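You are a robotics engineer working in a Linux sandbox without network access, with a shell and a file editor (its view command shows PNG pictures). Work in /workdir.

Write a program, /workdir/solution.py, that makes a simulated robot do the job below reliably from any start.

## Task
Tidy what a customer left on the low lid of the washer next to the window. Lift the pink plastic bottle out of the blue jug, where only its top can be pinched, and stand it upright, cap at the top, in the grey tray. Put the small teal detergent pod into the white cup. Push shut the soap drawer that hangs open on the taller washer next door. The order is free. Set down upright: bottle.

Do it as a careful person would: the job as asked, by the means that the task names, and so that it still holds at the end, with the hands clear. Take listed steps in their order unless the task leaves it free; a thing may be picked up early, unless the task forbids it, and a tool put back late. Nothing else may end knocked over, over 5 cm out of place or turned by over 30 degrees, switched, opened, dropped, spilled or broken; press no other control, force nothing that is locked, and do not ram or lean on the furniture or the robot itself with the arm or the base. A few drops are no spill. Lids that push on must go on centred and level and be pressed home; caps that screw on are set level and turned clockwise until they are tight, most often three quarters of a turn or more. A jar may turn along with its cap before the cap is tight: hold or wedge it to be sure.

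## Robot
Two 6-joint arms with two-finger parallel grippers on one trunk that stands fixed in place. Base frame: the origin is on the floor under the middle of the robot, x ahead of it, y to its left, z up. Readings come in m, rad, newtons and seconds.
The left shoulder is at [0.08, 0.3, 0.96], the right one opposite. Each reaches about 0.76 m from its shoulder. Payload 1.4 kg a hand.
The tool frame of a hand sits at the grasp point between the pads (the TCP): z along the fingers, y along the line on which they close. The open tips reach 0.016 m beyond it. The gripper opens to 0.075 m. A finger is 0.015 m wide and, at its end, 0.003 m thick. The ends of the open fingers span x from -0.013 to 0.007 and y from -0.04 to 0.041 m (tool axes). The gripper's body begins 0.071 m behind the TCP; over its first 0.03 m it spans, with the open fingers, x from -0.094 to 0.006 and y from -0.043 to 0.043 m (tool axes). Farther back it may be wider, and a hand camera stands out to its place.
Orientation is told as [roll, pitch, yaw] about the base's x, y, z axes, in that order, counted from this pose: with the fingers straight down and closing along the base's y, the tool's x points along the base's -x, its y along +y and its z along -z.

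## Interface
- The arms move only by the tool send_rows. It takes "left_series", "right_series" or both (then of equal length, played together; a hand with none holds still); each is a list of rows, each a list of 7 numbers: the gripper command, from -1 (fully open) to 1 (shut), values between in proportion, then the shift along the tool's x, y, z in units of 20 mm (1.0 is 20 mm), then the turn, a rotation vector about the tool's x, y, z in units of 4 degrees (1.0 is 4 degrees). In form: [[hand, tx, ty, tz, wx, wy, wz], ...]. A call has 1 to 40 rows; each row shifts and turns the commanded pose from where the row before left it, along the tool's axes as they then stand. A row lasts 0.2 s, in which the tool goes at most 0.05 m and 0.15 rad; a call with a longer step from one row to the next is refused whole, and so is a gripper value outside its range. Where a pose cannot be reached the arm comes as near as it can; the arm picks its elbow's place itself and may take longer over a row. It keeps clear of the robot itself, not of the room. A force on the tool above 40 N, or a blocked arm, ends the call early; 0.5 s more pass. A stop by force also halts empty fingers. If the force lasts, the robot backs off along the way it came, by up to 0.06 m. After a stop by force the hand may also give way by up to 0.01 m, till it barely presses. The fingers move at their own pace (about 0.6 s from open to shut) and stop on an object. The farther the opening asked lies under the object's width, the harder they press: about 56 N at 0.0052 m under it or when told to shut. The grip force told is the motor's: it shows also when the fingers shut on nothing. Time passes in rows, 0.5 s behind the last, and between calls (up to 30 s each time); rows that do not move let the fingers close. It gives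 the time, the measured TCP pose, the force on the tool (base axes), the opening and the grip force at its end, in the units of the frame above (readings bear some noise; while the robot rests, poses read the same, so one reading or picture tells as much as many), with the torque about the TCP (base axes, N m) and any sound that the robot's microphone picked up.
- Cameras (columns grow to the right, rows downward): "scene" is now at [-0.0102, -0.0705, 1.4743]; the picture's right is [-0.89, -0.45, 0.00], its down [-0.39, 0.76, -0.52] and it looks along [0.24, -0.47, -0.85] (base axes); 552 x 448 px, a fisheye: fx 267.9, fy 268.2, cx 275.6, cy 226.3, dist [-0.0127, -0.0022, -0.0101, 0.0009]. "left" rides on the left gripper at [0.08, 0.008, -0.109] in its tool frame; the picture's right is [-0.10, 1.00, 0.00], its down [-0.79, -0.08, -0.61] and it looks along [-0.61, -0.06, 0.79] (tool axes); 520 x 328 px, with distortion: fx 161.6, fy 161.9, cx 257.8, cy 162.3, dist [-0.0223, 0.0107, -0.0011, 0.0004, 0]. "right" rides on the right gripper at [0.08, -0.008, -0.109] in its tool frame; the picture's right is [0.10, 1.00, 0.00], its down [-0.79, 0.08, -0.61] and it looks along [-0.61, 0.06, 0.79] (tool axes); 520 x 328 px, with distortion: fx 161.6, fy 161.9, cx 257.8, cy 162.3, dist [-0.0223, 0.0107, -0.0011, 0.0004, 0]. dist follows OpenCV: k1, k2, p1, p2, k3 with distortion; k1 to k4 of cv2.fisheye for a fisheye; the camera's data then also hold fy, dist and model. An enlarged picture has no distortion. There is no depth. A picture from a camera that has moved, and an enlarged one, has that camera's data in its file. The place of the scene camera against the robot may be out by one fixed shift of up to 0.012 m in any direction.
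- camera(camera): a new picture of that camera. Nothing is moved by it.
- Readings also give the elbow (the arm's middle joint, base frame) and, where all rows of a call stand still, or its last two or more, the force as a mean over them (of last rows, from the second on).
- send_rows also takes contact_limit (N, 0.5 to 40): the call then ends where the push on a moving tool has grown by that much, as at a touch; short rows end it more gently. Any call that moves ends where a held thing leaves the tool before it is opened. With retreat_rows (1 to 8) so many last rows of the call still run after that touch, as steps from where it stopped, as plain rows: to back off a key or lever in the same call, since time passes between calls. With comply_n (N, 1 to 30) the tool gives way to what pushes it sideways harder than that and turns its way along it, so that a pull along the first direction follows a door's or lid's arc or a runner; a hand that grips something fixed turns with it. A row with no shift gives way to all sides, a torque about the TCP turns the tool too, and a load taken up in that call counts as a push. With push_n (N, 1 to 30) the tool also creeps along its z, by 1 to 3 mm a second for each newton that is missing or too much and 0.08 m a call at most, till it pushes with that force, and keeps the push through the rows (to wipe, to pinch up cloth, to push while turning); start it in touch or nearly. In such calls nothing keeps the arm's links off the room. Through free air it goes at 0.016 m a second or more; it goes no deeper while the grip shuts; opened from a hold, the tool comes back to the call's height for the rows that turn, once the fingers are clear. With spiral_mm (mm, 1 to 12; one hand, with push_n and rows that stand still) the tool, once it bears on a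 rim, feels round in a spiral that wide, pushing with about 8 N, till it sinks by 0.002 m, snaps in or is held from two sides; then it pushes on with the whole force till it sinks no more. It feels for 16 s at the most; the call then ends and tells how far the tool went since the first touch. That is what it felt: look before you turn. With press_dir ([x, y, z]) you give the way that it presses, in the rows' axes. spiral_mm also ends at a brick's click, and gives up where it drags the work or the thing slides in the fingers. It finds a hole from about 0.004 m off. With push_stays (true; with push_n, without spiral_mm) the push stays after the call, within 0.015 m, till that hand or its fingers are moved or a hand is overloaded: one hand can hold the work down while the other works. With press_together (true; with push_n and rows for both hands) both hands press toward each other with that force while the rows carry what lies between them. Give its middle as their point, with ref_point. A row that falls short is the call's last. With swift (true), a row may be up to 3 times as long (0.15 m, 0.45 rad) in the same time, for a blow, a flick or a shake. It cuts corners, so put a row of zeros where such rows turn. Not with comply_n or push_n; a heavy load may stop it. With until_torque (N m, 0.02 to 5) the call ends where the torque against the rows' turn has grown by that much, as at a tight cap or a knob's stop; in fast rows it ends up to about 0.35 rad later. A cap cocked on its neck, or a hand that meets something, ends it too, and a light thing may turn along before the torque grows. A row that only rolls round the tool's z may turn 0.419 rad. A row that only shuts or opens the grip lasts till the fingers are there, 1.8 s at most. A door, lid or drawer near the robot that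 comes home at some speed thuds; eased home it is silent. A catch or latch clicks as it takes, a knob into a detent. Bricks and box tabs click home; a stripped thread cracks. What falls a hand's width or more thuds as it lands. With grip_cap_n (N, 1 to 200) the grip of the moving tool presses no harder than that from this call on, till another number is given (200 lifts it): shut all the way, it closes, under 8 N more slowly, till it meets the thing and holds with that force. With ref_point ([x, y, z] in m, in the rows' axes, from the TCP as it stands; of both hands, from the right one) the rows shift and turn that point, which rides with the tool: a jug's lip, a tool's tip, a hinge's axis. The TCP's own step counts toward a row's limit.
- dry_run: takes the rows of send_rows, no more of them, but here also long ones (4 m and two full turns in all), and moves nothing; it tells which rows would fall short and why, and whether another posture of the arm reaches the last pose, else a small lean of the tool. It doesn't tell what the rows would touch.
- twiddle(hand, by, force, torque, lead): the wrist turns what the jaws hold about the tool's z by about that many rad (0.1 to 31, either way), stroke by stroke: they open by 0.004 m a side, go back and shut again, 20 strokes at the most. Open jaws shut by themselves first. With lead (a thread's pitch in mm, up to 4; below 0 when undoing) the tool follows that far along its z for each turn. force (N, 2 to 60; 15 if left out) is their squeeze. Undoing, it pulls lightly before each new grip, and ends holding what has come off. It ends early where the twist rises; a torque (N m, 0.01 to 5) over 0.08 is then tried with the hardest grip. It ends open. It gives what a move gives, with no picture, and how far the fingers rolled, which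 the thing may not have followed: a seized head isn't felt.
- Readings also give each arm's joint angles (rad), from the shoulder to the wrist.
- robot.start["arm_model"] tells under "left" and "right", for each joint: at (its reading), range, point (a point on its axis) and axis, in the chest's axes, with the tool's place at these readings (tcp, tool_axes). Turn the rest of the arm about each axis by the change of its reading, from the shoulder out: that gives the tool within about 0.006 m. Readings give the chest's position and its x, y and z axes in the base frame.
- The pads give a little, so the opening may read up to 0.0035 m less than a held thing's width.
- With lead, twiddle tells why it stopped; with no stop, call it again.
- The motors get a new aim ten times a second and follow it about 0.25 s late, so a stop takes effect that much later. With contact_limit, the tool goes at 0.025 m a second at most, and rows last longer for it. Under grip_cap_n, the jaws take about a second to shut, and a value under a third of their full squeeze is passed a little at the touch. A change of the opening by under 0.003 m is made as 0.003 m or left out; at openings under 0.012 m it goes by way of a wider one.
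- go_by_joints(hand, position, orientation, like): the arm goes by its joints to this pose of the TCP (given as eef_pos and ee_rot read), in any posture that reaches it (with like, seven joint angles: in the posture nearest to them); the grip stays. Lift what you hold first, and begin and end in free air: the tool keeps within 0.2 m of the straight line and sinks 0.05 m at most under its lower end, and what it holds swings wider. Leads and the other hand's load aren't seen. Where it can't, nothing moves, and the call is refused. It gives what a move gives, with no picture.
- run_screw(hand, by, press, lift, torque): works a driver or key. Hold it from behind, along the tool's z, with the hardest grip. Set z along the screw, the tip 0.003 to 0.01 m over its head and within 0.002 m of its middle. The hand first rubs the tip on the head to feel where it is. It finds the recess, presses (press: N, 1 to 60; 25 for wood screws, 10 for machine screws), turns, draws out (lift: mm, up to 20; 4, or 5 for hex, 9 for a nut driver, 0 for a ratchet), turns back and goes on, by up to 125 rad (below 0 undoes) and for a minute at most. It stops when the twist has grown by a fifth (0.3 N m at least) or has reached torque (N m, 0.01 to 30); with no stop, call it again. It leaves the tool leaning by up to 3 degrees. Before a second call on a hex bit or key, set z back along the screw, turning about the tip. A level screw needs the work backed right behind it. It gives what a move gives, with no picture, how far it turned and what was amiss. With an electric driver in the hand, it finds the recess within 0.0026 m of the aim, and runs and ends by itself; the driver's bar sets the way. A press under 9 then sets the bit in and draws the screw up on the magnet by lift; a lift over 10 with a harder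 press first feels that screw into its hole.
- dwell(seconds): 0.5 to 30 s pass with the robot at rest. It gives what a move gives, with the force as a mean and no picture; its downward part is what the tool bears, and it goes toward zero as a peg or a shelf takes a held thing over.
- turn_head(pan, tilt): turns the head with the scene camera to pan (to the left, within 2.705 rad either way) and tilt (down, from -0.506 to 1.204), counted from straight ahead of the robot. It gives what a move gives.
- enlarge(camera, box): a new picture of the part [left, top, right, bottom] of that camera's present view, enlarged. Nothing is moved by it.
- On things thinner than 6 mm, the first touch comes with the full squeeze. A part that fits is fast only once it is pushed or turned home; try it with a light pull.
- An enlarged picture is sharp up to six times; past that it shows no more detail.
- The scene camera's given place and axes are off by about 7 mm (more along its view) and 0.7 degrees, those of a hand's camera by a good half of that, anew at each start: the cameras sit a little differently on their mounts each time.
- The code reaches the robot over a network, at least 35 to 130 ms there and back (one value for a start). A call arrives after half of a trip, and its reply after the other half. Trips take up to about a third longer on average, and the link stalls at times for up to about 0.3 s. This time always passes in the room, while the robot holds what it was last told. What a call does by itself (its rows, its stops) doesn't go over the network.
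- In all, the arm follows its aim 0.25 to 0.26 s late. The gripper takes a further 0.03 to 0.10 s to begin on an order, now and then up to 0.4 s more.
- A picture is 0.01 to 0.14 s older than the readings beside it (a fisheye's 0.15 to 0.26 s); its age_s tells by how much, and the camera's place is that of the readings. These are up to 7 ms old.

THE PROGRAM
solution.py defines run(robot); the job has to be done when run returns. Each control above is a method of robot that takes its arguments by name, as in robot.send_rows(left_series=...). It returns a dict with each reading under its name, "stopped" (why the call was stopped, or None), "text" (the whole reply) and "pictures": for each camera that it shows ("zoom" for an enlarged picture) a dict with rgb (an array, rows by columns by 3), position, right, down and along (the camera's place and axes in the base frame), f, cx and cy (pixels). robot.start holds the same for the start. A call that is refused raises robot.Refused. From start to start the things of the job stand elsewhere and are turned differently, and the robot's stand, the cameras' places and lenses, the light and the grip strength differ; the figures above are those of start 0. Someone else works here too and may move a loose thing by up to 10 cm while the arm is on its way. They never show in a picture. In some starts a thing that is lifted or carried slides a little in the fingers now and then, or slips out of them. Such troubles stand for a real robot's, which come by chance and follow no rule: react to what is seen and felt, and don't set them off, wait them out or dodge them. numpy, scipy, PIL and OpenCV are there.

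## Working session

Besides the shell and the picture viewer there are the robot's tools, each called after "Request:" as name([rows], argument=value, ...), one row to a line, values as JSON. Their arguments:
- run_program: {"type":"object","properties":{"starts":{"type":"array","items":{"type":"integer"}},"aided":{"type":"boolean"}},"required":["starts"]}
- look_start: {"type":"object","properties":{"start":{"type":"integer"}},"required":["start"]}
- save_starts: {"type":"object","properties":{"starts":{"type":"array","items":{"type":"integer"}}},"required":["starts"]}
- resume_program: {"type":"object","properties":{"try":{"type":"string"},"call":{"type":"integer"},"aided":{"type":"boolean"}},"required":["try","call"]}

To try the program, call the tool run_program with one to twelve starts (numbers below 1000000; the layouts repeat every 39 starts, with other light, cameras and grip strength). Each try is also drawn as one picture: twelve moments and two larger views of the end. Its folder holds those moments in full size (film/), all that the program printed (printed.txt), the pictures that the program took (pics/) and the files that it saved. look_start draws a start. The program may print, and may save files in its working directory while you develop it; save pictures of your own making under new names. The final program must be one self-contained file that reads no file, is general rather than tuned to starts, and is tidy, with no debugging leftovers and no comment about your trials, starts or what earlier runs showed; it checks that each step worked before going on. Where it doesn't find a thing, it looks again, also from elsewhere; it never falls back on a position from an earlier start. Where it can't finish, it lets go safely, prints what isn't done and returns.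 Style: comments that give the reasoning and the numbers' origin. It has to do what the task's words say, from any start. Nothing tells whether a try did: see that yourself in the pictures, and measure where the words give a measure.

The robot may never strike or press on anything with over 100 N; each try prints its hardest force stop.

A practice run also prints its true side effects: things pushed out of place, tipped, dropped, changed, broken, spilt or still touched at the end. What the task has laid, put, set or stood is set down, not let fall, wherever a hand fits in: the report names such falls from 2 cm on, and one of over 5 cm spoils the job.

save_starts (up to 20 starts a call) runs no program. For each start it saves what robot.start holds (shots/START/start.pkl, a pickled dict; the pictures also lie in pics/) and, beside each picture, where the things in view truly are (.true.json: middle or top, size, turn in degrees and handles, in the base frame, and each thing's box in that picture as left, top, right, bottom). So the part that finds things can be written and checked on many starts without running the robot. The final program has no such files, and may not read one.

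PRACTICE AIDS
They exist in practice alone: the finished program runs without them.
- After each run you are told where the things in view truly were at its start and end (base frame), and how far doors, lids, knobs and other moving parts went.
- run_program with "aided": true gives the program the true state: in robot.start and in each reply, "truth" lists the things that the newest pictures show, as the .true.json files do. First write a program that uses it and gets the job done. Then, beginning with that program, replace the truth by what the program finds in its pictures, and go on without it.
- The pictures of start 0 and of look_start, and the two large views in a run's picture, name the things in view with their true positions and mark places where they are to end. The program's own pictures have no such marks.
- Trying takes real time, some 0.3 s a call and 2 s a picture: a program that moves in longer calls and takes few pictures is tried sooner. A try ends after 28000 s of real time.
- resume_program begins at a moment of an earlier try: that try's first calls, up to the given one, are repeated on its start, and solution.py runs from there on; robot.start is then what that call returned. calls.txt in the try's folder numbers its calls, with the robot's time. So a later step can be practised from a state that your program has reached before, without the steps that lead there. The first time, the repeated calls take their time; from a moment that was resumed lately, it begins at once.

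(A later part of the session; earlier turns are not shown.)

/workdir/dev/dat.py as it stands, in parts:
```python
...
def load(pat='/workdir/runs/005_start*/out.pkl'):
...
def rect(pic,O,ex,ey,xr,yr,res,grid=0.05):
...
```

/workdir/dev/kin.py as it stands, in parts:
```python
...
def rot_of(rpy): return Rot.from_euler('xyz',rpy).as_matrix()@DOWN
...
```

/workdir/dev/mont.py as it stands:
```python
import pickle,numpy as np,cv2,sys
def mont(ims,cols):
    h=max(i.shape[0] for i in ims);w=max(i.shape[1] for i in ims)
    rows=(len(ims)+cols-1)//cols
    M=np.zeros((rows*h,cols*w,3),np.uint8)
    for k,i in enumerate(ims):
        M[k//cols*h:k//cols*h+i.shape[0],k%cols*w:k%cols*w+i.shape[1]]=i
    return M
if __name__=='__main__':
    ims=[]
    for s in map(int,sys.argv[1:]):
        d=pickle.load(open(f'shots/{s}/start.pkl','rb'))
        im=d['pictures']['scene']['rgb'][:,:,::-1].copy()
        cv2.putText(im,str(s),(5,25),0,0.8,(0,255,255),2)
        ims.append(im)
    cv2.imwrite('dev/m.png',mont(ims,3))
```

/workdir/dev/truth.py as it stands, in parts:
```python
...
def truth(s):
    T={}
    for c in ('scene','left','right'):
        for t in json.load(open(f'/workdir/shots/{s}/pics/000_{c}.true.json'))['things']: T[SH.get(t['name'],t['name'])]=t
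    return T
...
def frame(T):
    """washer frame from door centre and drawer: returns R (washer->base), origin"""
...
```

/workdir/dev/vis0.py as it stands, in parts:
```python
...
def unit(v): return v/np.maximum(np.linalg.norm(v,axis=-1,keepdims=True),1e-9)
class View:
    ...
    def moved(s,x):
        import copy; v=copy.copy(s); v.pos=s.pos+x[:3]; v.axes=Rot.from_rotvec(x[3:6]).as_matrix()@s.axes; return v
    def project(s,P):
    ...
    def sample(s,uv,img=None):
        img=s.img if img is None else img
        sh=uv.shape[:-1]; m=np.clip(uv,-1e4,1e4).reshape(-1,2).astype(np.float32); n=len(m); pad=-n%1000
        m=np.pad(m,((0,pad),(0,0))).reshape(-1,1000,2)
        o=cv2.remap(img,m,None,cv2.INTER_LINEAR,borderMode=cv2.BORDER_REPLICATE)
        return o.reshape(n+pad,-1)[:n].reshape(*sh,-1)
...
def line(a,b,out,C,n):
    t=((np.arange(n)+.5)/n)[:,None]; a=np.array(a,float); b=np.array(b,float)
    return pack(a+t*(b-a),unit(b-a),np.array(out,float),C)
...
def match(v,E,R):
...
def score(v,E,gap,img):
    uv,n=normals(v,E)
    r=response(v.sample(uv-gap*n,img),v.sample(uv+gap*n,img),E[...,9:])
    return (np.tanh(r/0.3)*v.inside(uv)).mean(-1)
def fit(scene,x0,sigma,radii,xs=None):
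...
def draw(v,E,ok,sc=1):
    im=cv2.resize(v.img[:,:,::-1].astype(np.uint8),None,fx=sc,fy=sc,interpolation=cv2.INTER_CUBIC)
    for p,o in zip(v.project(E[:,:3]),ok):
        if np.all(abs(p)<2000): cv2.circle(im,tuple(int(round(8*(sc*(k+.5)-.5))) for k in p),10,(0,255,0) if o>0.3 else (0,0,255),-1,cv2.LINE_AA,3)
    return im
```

View /workdir/dev/m.png

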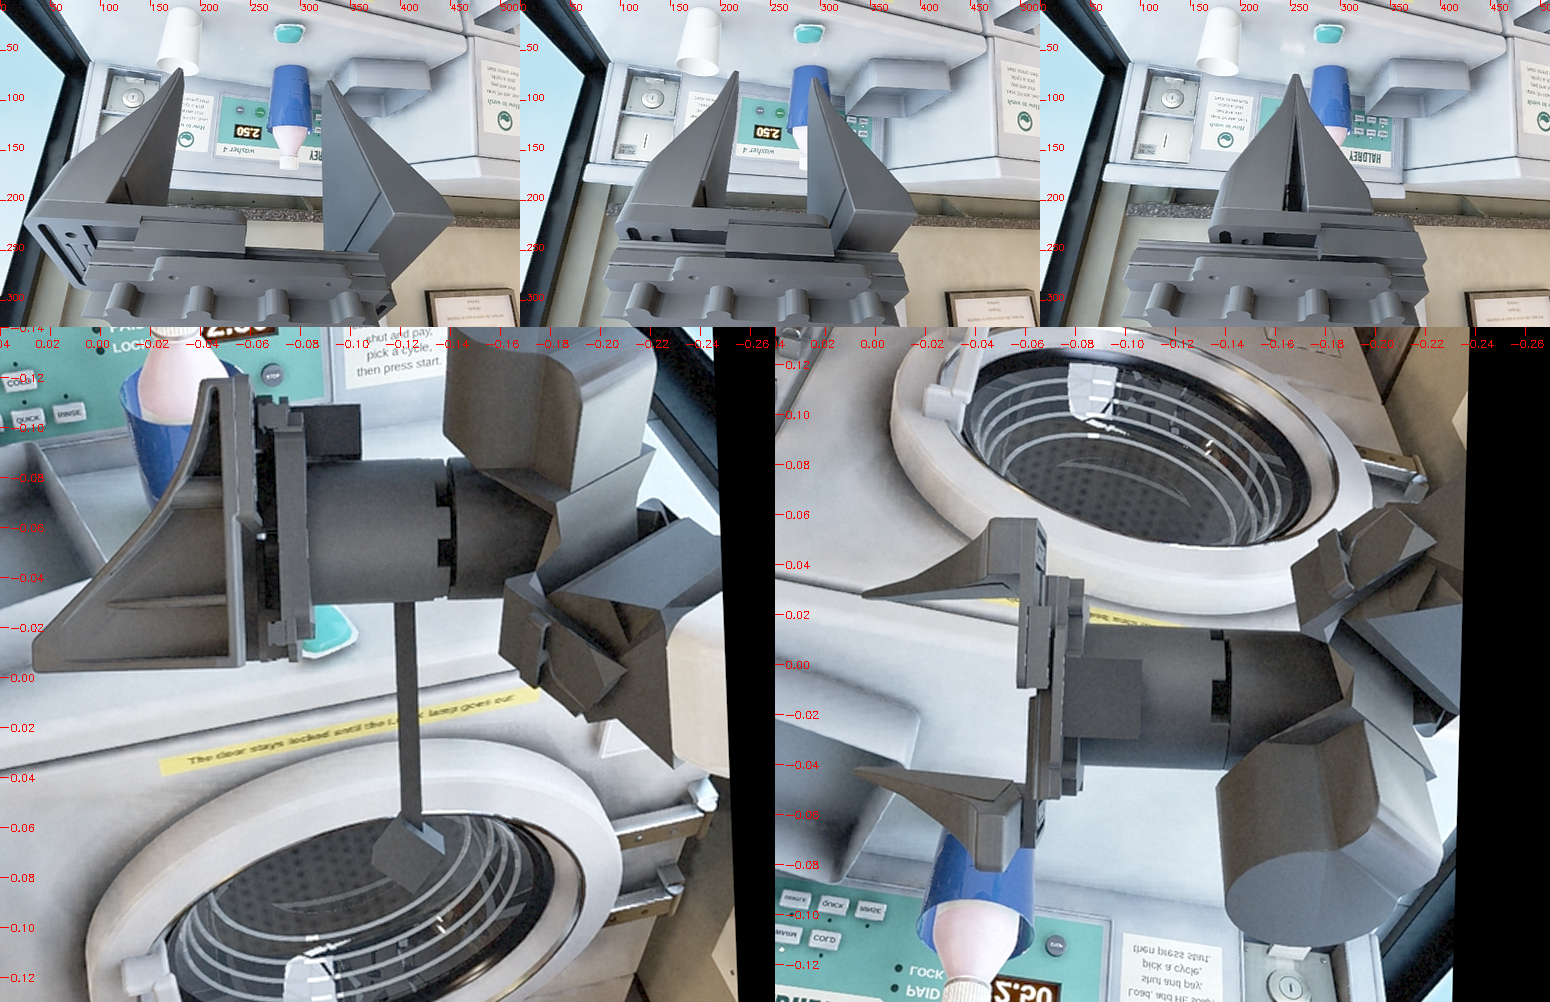

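```bash
cd /workdir/dev; cat > t4.py <<'E'
from dat import *
from vis0 import *
D=load(); G,PO=pickle.load(open('ba.pkl','rb'))
def cor(s,tag,key=None):
    p=dict(D[s]['pics'][tag]); x=PO[s,key or 'lid']; p['position']=p['position']+x[:3]
    for k in('right','down','along'): p[k]=Rot.from_rotvec(x[3:]).apply(p[k])
    return p
ims=[]
for s in(11,0,4):
    ims.append(rect(cor(s,'drawer'),[-0.118,0,0],Y,Z,(0.53,0.33),(0.87,0.73),0.0004,0.02))
for s in(11,0,4):
    ims.append(rect(cor(s,'drawer'),[0,0,0.834],Y,X,(0.53,0.33),(0.01,-0.15),0.0004,0.02))
top=mont(ims,3); ims=[]
c=D[11]['W']['pod']; p=pickle.load(open('../runs/004_start11/out.pkl','rb'))
ims.append(rect(cor(11,'lidR'),[c[0],c[1],0.914],Y,X,(0.04,-0.04),(0.04,-0.04),0.0002,0.01))
v=cor(11,'podz_right','pod_right'); ims.append(rect(v,[c[0],c[1],0.914],Y,X,(0.04,-0.04),(0.04,-0.04),0.0002,0.01))
v=cor(33,'bottlez_right','bottle_right'); c=D[33]['W']['bottle']; d=unit((c-v['position'])*[1,1,0])
ims.append(rect(v,[c[0],c[1],0],np.cross(Z,d),Z,(0.06,-0.06),(1.12,1.02),0.00025,0.01))
b=np.hstack([i[:400] for i in ims]); b=np.pad(b,((0,0),(0,top.shape[1]-b.shape[1]),(0,0)))
cv2.imwrite('m.png',np.vstack([top,b]))
print(D[11]['T']['pod'])
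E
python3 t4.py
```

```text
{'name': 'detergent pod', 'centre': [0.719, -0.255, 0.914], 'size': [0.043, 0.043, 0.019], 'yaw': 178.0, 'tilt': 0, 'foot_top_z': [0.905, 0.924]}
```

View /workdir/dev/m.png

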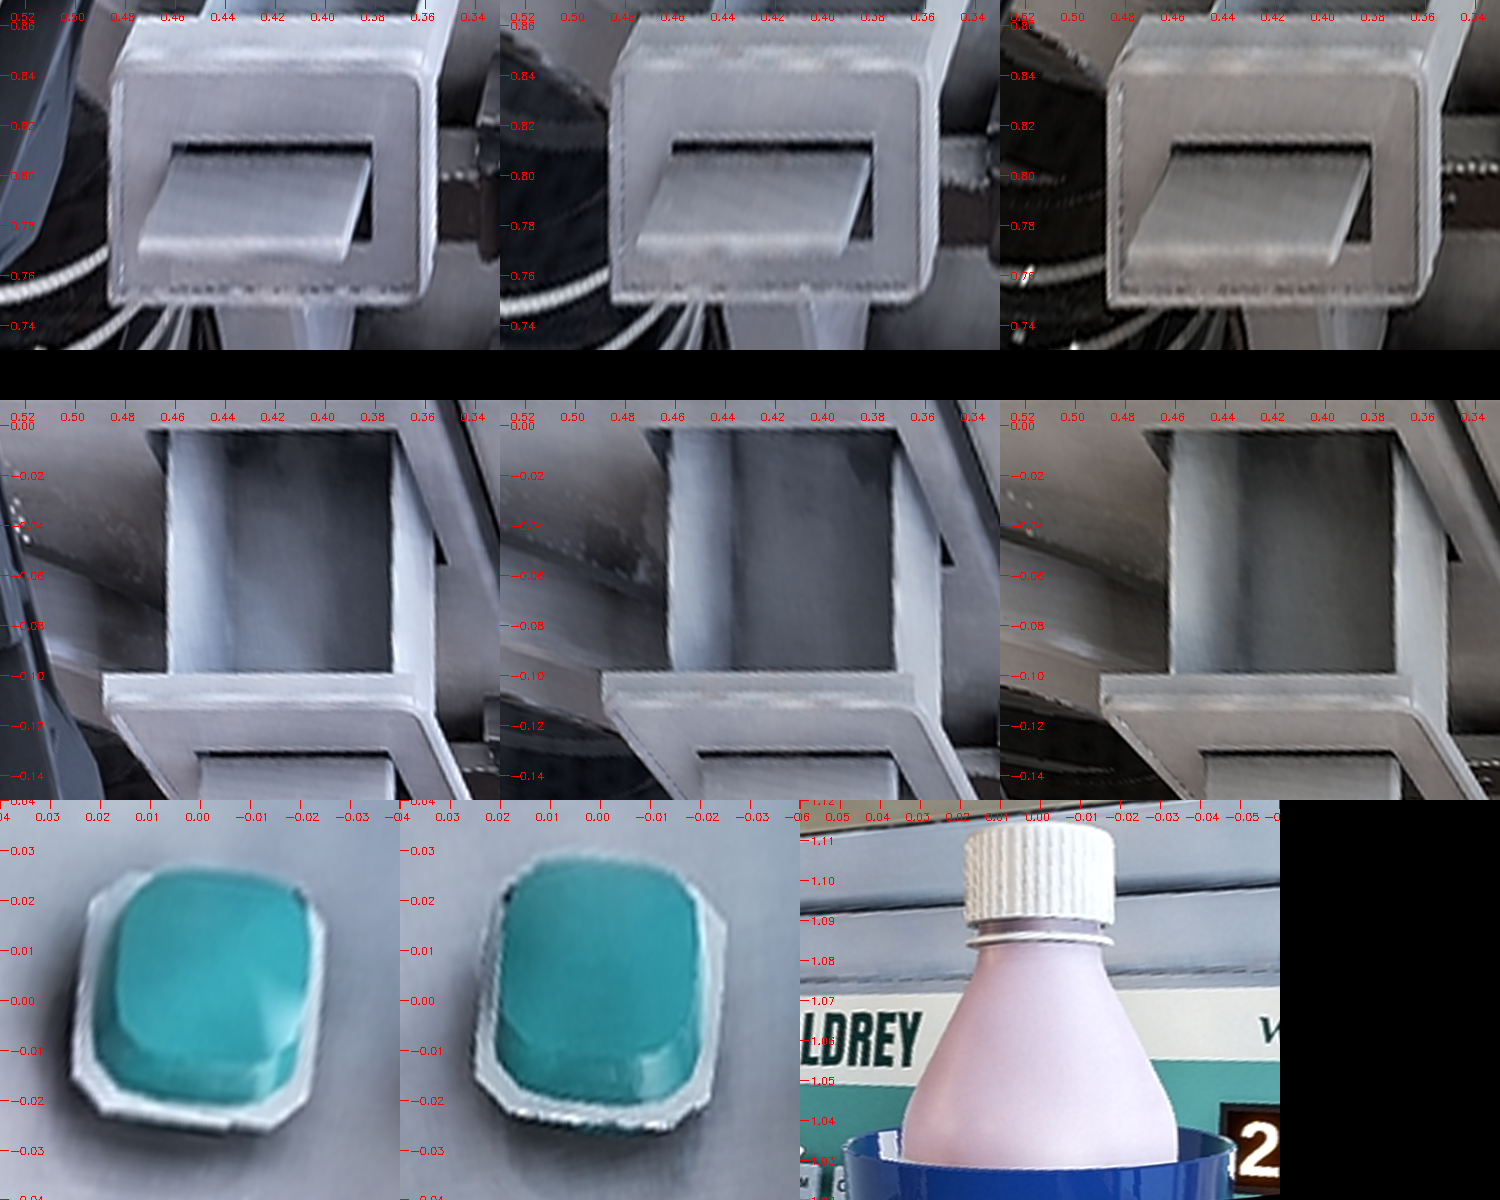

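```bash
cd /workdir/dev; cat > fing.py <<'E'
from dat import *
from vis0 import *
from kin import rot_of
def toolview(pic,rd,h):
    R=rot_of(rd[h+'_ee_rot']); t=np.array(rd[h+'_eef_pos']); p=dict(pic); p['position']=R.T@(p['position']-t)
    for k in('right','down','along'): p[k]=R.T@p[k]
    return View(p)
V=[]
for s in range(39):
    d=pickle.load(open(f'../shots/{s}/start.pkl','rb'))
    for h in('left','right'): V.append(dict(vs=[toolview(d['pictures'][h],d,h)],w=d[h+'_grip_width'],h=h,s=s,x=np.zeros(6)))
for f in sorted(glob.glob('../runs/005_start*/out.pkl')):
    out=pickle.load(open(f,'rb')); s=int(f.split('start')[-1].split('/')[0])
    for e in out:
        if '_' in e['tag']:
            h=e['tag'].split('_')[1]; [v for v in V if v['s']==s and v['h']==h][0]['vs'].append(toolview(e['pic'],e['last'][h],h))
print(V[0]['vs'][0].pos,V[0]['vs'][0].axes.T,V[1]['vs'][0].pos,V[1]['vs'][0].axes.T)
ZS=np.array([0.0145,0.005,-0.008,-0.022,-0.036]); 
g=np.array([-0.006,-0.016,-0.029,-0.043,-0.06, 0.003,0.0055,0.009,0.013,0.018, 0.016]); g0=g.copy()
def model(g,w):
    E=[]
    for s in(-1,1):
        for i in range(4):
            E.append(line([g[i],s*w/2,ZS[i]],[g[i+1],s*w/2,ZS[i+1]],-X,[0,0,0],4))
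            E.append(line([.007,s*(w/2+g[5+i]),ZS[i]],[.007,s*(w/2+g[6+i]),ZS[i+1]],s*Y,[0,0,0],4))
    return np.vstack(E)
for it,R in enumerate((5,5,4,4,3,3,2,2,2)):
    n=len(g)+6*len(V); H=np.zeros((n,n)); b=np.zeros(n); rs=[]
    for i,gr in enumerate(V):
        E=model(g,gr['w']); dE=[model(g+1e-5*e,gr['w'])[:,:3] for e in np.eye(len(g))]; gr['ok']=[]
        for v in gr['vs']:
            vm=v.moved(gr['x']); k=v.f[0]/161; tg,nn,w=match(vm,E,R*k); f=lambda vv,P:((vv.project(P)-tg)*nn).sum(1)
            r=f(vm,E[:,:3]); J=np.column_stack([(f(vm,P)-r)/1e-5 for P in dE]+[(f(v.moved(gr['x']+1e-5*e),E[:,:3])-r)/1e-5 for e in np.eye(6)])
            gr['ok'].append(w*(abs(r)<1)); w=w/(1+(r/(R*k/2.5))**2)**2*4; idx=np.r_[np.arange(len(g)),len(g)+6*i+np.arange(6)]
            H[np.ix_(idx,idx)]+=J.T@(J*w[:,None]); b[idx]+=J.T@(w*r); rs+=list(r[w>0.01])
    x=np.r_[g-g0,np.concatenate([gr['x'] for gr in V])]; sig=np.r_[[.02]*len(g),([.003]*3+[.004]*3)*len(V)]
    dx=-np.linalg.solve(H+np.diag(sig**-2.),b+x/sig**2); g=g+dx[:len(g)]
    for i,gr in enumerate(V): gr['x']=gr['x']+dx[len(g)+6*i:][:6]
print(np.median(np.abs(rs)),g.round(4))
xs=np.array([gr['x'] for gr in V]); print('mean',xs[::2].mean(0).round(4),xs[1::2].mean(0).round(4),'sd',xs.std(0).round(4),'max',abs(xs).max(0).round(4))
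print(np.sort([int(gr['ok'][0].sum()) for gr in V]))
ims=[draw(gr['vs'][0].moved(gr['x']),model(g,gr['w']),gr['ok'][0],2)[240:520,240:800] for gr in V[20:26]]
cv2.imwrite('m.png',mont(ims,3))
E
python3 fing.py
```

```text
[ 0.0802  0.008  -0.1097] [[-0.0976  0.9952  0.0016]
 [-0.7882 -0.0763 -0.6106]
 [-0.6076 -0.0609  0.7919]] [ 0.0799 -0.0077 -0.1097] [[ 0.0966  0.9953  0.0001]
 [-0.7885  0.0766 -0.6102]
 [-0.6074  0.0588  0.7922]]
0.30098474356385163 [-0.0122 -0.02   -0.028  -0.0366 -0.0464  0.0019  0.0036  0.0058  0.0115  0.0173  0.016 ]
mean [-0.0012  0.0001  0.0009 -0.0012 -0.0004  0.0005] [-0.0014  0.0004  0.0007 -0.001   0.0003 -0.0004] sd [0.0025 0.0014 0.0065 0.0036 0.003  0.0021] max [0.0077 0.0039 0.0165 0.0258 0.0193 0.01  ]
[21 21 23 28 28 29 30 30 32 32 33 33 34 34 35 36 37 37 37 37 38 38 38 39 39 40 40 40 41 41 41 41 41 42 42 43 43 43 43 44 44 45 45 46 46 47 48 48 49 52 53 55 55 56 57 57 58 59 59 59 59 59 60 60 60 60
 60 61 61 61 61 61 62 62 62 62 63 63]
```

View /workdir/dev/m.png

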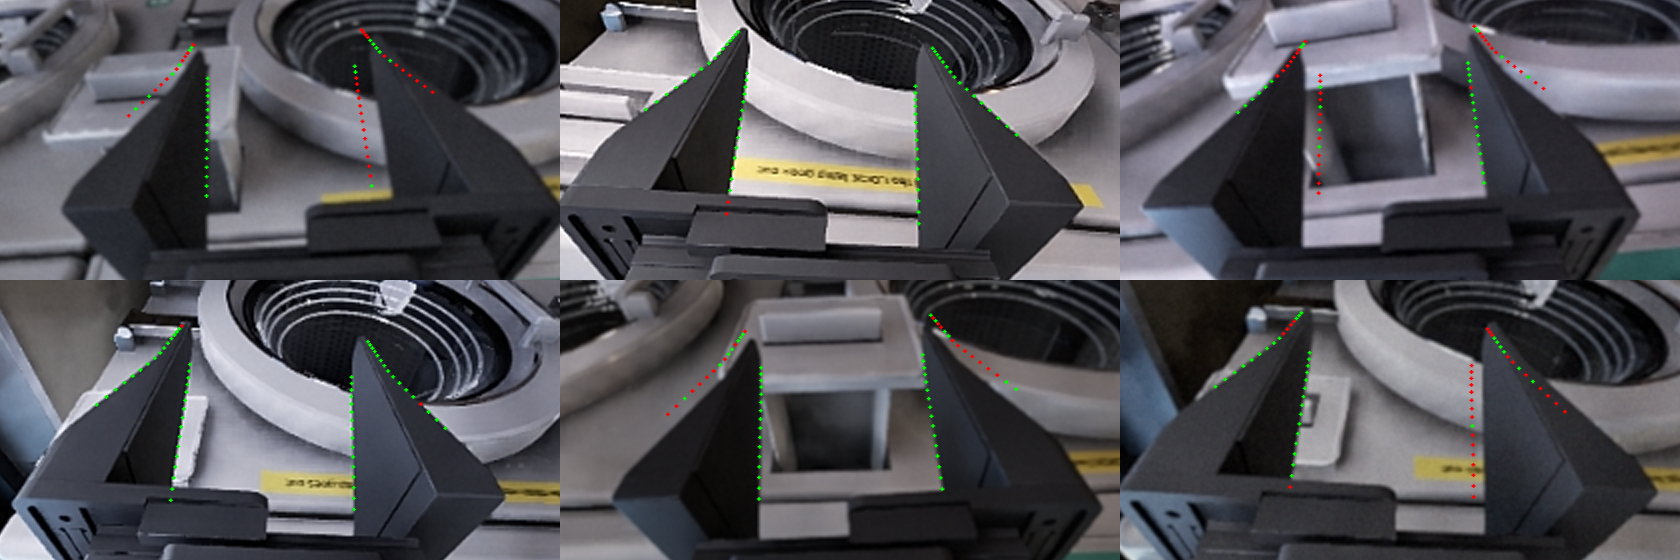

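```bash
cd /workdir/dev; python3 - <<'E'
s=open('fing.py').read()
a=s.index("print(V[0]['vs'][0].pos"); b=s.index("for it,R in")
s=s[:a]+'''
o=pickle.load(open('../runs/006_start33/out.pkl','rb')); vz=toolview(*o['g-1'],'right')
def bp(px,ax,val):
    d=vz.axes@np.r_[(np.array(px)-vz.c)/vz.f,1]; return (vz.pos+d*(val-vz.pos[ax])/d[ax]).round(4)
print([bp(p,1,-.0375) for p in [(183,72),(181,100),(174,150),(166,205)]],[bp(p,1,.0375) for p in [(324,85),(322,120),(323,180),(324,250)]])
print([bp(p,0,.007) for p in [(178,68),(160,90),(130,122),(95,157),(60,190),(38,210)]],[bp(p,0,.007) for p in [(331,81),(350,106),(380,138),(420,178),(455,212)]])
ZS=np.array([0.015,0.004,-0.01,-0.025,-0.045]); XS=np.array([0.002,-0.008,-0.02,-0.032,-0.046]);
g=np.array([0.016,0.013,0.002,-0.011,-0.024, 0.002,0.0045,0.008,0.014,0.022, 0.016]); g0=g.copy()
C=[1,1,1]
def model(g,w):
    E=[]
    for s in(-1,1):
        for i in range(4):
            E.append(line([XS[i],s*w/2,g[i]],[XS[i+1],s*w/2,g[i+1]],-s*Y,C,4))
            E.append(line([.007,s*(w/2+g[5+i]),ZS[i]],[.007,s*(w/2+g[6+i]),ZS[i+1]],s*Y,C,4))
    return np.vstack(E)
import itertools
def coarse():
  for gr in V:
    v=gr['vs'][0]; E=model(g,gr['w']); c=np.array(list(itertools.product(np.arange(-.008,.0081,.001),np.arange(-.008,.0081,.001),np.arange(-.012,.0121,.003))))@v.axes.T
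    EE=np.repeat(E[None],len(c),0); EE[:,:,:3]-=c[:,None]; gr['x']=np.r_[c[np.argmax(score(v,EE,1.2,v.img))],0,0,0]
'''+s[b:]
s=s.replace("enumerate((5,5,4,4,3,3,2,2,2)):\n","enumerate((3,3,2,2,2,2,2,2,2)):\n    if it in(0,3): coarse()\n").replace("[.003]*3+[.004]*3","[.003]*3+[.002]*3")
open('fing.py','w').write(s)
E
python3 fing.py
```

```text
[array([ 0.0069, -0.0375,  0.0083]), array([-0.0043, -0.0375,  0.0003]), array([-0.019 , -0.0375, -0.0195]), array([-0.0331, -0.0375, -0.0395])] [array([-0.0007,  0.0375,  0.0196]), array([-0.0153,  0.0375,  0.0066]), array([-0.0336,  0.0375, -0.0198]), array([-0.0525,  0.0375, -0.0466])]
[array([ 0.007 , -0.0407,  0.0116]), array([ 0.007 , -0.0441, -0.0085]), array([ 0.007 , -0.0492, -0.0307]), array([ 0.007 , -0.0539, -0.0486]), array([ 0.007 , -0.0579, -0.0615]), array([ 0.007 , -0.0601, -0.068 ])] [array([0.007 , 0.0377, 0.0117]), array([ 0.007 ,  0.0421, -0.009 ]), array([ 0.007 ,  0.0489, -0.0293]), array([ 0.007 ,  0.0563, -0.0485]), array([ 0.007 ,  0.0616, -0.0612])]
0.2745611396414881 [ 0.017   0.0132 -0.0027 -0.0223 -0.0423  0.0018  0.0039  0.0062  0.0121  0.0206  0.016 ]
mean [-0.0008  0.0001  0.0027 -0.0003  0.0002  0.0002] [ 0.0001  0.0009  0.0007  0.     -0.0001 -0.0003] sd [0.0047 0.003  0.0055 0.0013 0.001  0.0008] max [0.013  0.0087 0.014  0.0058 0.0066 0.0031]
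[21 24 24 25 27 27 28 28 29 29 29 30 31 31 31 31 32 33 34 34 35 35 36 37 37 37 37 37 39 39 39 40 40 41 41 42 42 42 43 43 43 43 44 44 45 45 45 46 47 48 48 49 49 49 50 50 51 51 53 53 53 53 54 55 55 56
 56 57 57 57 57 59 60 60 60 61 61 63]
```

View /workdir/dev/m.png

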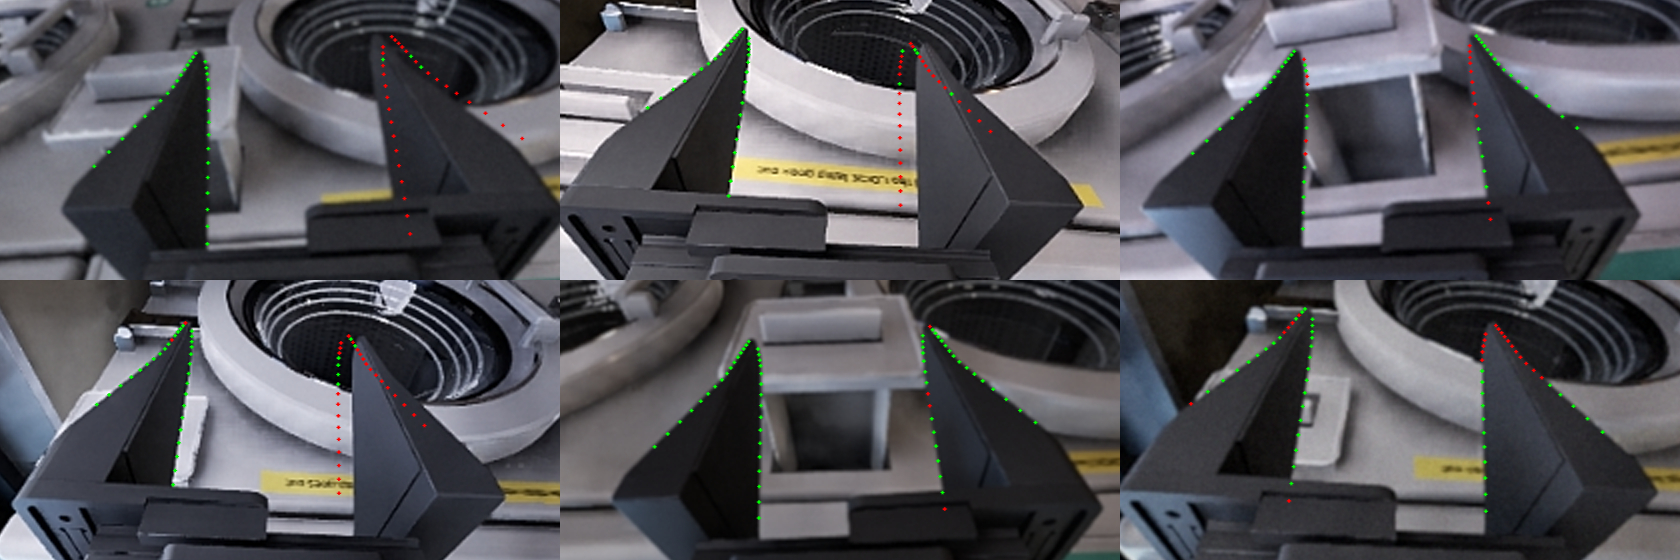

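```bash
cd /workdir/dev; cat > t5.py <<'E'
exec(open('fing.py').read().split("o=pickle.load(open('../runs/006")[0])
ims=[]
a,b=np.meshgrid(np.arange(-.9,.9,.0025),np.arange(-.25,.6,.0025))
for h in('left','right'):
    st=[]
    for gr in V:
        if gr['h']!=h: continue
        v=gr['vs'][0]; P=v.pos+np.dstack([a,b,np.ones_like(a)])@v.axes.T; st.append(v.sample(v.project(P)))
    st=np.array(st); im=np.uint8(255*(st.mean(0)[:,:,::-1]/255)**.7).copy()
    for x in np.arange(-.8,.9,.1): i=int((x+.9)/.0025); cv2.line(im,(i,0),(i,6),(0,0,255)); cv2.putText(im,'%.1f'%x,(i-10,16),0,.3,(0,0,255))
    for y in np.arange(-.2,.6,.1): i=int((y+.25)/.0025); cv2.line(im,(0,i),(6,i),(0,0,255)); cv2.putText(im,'%.1f'%y,(8,i+3),0,.3,(0,0,255))
    ims.append(im)
    print([ (gr['s'],round(gr['vs'][0].f[0]),gr['vs'][0].img.shape[:2]) for gr in V if gr['h']==h][:12])
cv2.imwrite('m.png',mont(ims,2))
E
python3 t5.py
```

```text
[(0, 162, (328, 520)), (1, 162, (328, 520)), (2, 162, (328, 520)), (3, 162, (328, 520)), (4, 162, (328, 520)), (5, 162, (328, 520)), (6, 162, (328, 520)), (7, 162, (328, 520)), (8, 162, (328, 520)), (9, 162, (328, 520)), (10, 162, (328, 520)), (11, 162, (328, 520))]
[(0, 162, (328, 520)), (1, 162, (328, 520)), (2, 162, (328, 520)), (3, 162, (328, 520)), (4, 162, (328, 520)), (5, 162, (328, 520)), (6, 162, (328, 520)), (7, 162, (328, 520)), (8, 162, (328, 520)), (9, 162, (328, 520)), (10, 162, (328, 520)), (11, 162, (328, 520))]
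```

View /workdir/dev/m.png

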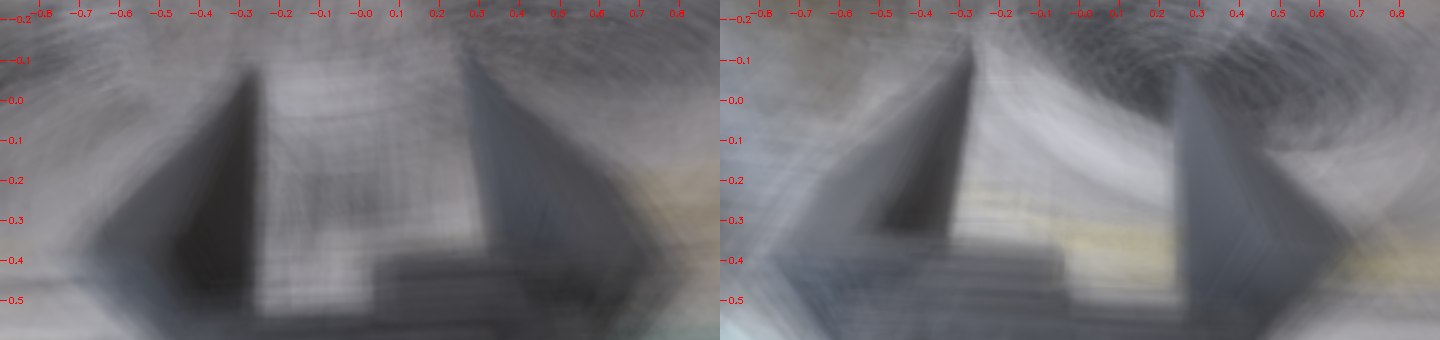

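```bash
cd /workdir/dev; sed -i 's/return (np.tanh(r\/0.3)\*v.inside(uv)).mean(-1)/return (np.tanh(np.maximum(r,0)\/0.3)*v.inside(uv)).mean(-1)/' vis0.py; python3 - <<'E'
s=open('fing.py').read()
s=s.replace("g=np.array([0.016,0.013,0.002,-0.011,-0.024, 0.002,0.0045,0.008,0.014,0.022, 0.016])","g=np.array([0.015,0.006,-0.009,-0.024,-0.044, 0.002,0.0035,0.006,0.010,0.017, 0.016])")
s=s.replace("np.argmax(score(v,EE,1.2,v.img))","np.argmax(score(v,EE,1.2,v.img)-0.02*(c**2).sum(1)/.004**2)").replace("-s*Y,C,4)","-s*Y,C,2+i)").replace("s*Y,C,4)","s*Y,C,2+i)")
s=s.replace("[.003]*3+[.002]*3","[.002]*3+[.002]*3")
s=s.replace("print([bp","0 and print([bp")
open('fing.py','w').write(s)
E
python3 fing.py
```

```text
0.2391833987787193 [ 0.0161  0.0126 -0.0031 -0.0226 -0.0427  0.0015  0.0037  0.0058  0.0117  0.0202  0.016 ]
mean [-0.001   0.0001  0.0018 -0.0003  0.0002  0.0001] [-0.0003  0.0007  0.0005 -0.0004 -0.0001 -0.0003] sd [0.0034 0.0027 0.0033 0.001  0.0009 0.0007] max [0.0081 0.0088 0.0081 0.0029 0.0039 0.0018]
[22 25 25 26 26 27 27 29 29 30 30 31 32 33 33 33 34 34 34 35 35 35 36 36 36 36 37 37 37 37 37 38 38 38 39 39 39 39 40 40 41 41 41 41 41 42 42 42 42 42 43 43 43 43 44 45 45 45 47 47 47 48 48 49 49 49
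 49 49 49 50 50 50 51 52 52 52 53 54]
```

View /workdir/dev/m.png

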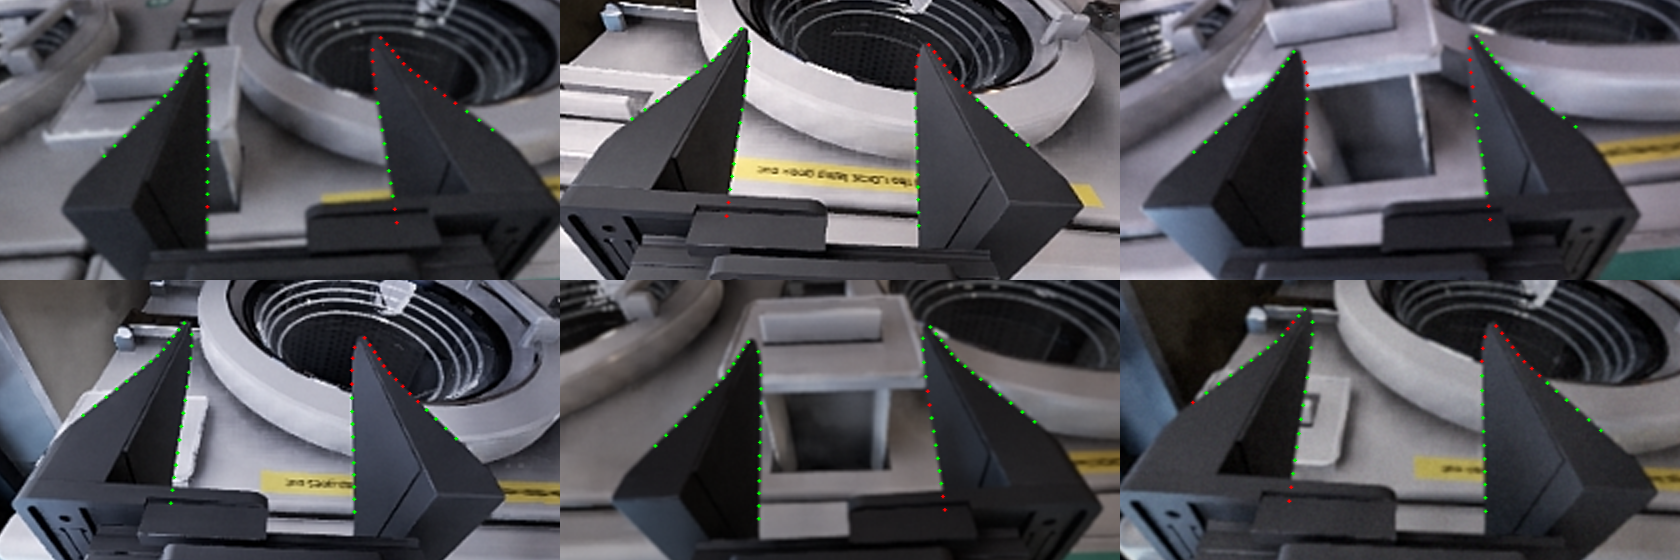

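```bash
cd /workdir/dev; cat > t6.py <<'E'
from dat import *
from vis0 import *
from truth import truth
rows={k:[] for k in('lid','cup','tray','pod','jug','pink','teal','yellow')}; ims=[]
for s in range(39):
    d=pickle.load(open(f'../shots/{s}/start.pkl','rb')); v=View(d['pictures']['scene']); T=truth(s); Rw,o=frame(T)
    S={t['name']:t for t in json.load(open(f'../shots/{s}/pics/000_scene.true.json'))['things']} if (json:=__import__('json')) else 0
    W=lambda P:np.array(P)@Rw.T+o
    g=np.array([[u,w,.905] for u in np.arange(.02,.26,.02) for w in np.arange(-.3,.3,.02)]); lid=np.percentile(v.sample(v.project(W(g))),65,axis=0); rows['lid'].append(lid)
    for n,k in(('dosing cup','cup'),('counter catch tray','tray'),('detergent pod','pod'),('wringer drip jug','jug'),('opened softener bottle','pink')):
        if n in S and 'box' in S[n]:
            b=S[n]['box']; c=np.array([(b[0]+b[2])/2,(b[1]+b[3])/2]); h=np.array([b[2]-b[0],b[3]-b[1]])/5
            if k=='tray': c[1]-=h[1]*.5
            if k=='cup' and (b[2]-b[0]<15 or b[3]-b[1]<26): continue
            px=v.img[int(c[1]-h[1]):int(c[1]+h[1])+1,int(c[0]-h[0]):int(c[0]+h[0])+1].reshape(-1,3); rows[k].append(np.median(px,0)/lid)
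    rows['teal'].append(np.median(v.sample(v.project(W([[.297,w,z] for w in np.arange(.07,.15,.01) for z in(.98,.99,1.0)]))),0)/lid)
    uv=v.project(W([[0,w,z] for w in np.arange(-.1,.1,.005) for z in np.arange(.8,.88,.004)])); px=v.sample(uv); rows['yellow'].append(np.median(px[np.argsort(px[:,2]/px[:,0])[:60]],0)/lid)
np.set_printoptions(precision=2,suppress=True,linewidth=200)
for k,r in rows.items():
    r=np.array(r); L=r.mean(1); print(k,len(r),'L',np.percentile(L,[0,10,50,90,100]),'R/G',np.percentile(r[:,0]/r[:,1],[0,10,50,90,100]),'B/G',np.percentile(r[:,2]/r[:,1],[0,10,50,90,100]))
E
python3 t6.py
```

```text
lid 39 L [ 85.35 117.49 148.39 189.06 204.56] R/G [0.87 0.89 0.93 1.   1.03] B/G [1.   1.02 1.08 1.14 1.17]
cup 22 L [0.16 0.49 1.01 1.27 1.49] R/G [0.99 1.   1.06 1.08 1.11] B/G [0.85 0.88 0.92 0.96 1.  ]
tray 39 L [0.16 0.34 0.44 0.53 0.58] R/G [0.9  0.91 0.96 1.   1.07] B/G [1.03 1.05 1.09 1.12 1.16]
pod 33 L [0.54 0.67 0.77 0.94 0.97] R/G [0.33 0.35 0.4  0.45 0.53] B/G [0.95 0.96 0.99 1.02 1.04]
jug 38 L [0.18 0.25 0.36 0.47 0.56] R/G [0.49 0.56 0.64 0.73 0.82] B/G [1.51 1.7  1.78 2.02 2.09]
pink 39 L [0.93 1.08 1.27 1.48 1.81] R/G [1.09 1.14 1.19 1.29 1.31] B/G [0.93 0.97 1.   1.04 1.06]
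teal 39 L [0.52 0.61 0.74 0.84 0.97] R/G [0.5  0.52 0.54 0.62 1.19] B/G [0.88 0.91 0.94 0.99 1.02]
yellow 39 L [0.46 0.53 0.62 0.83 0.94] R/G [1.12 1.16 1.21 1.27 1.31] B/G [0.37 0.41 0.47 0.54 0.69]
```

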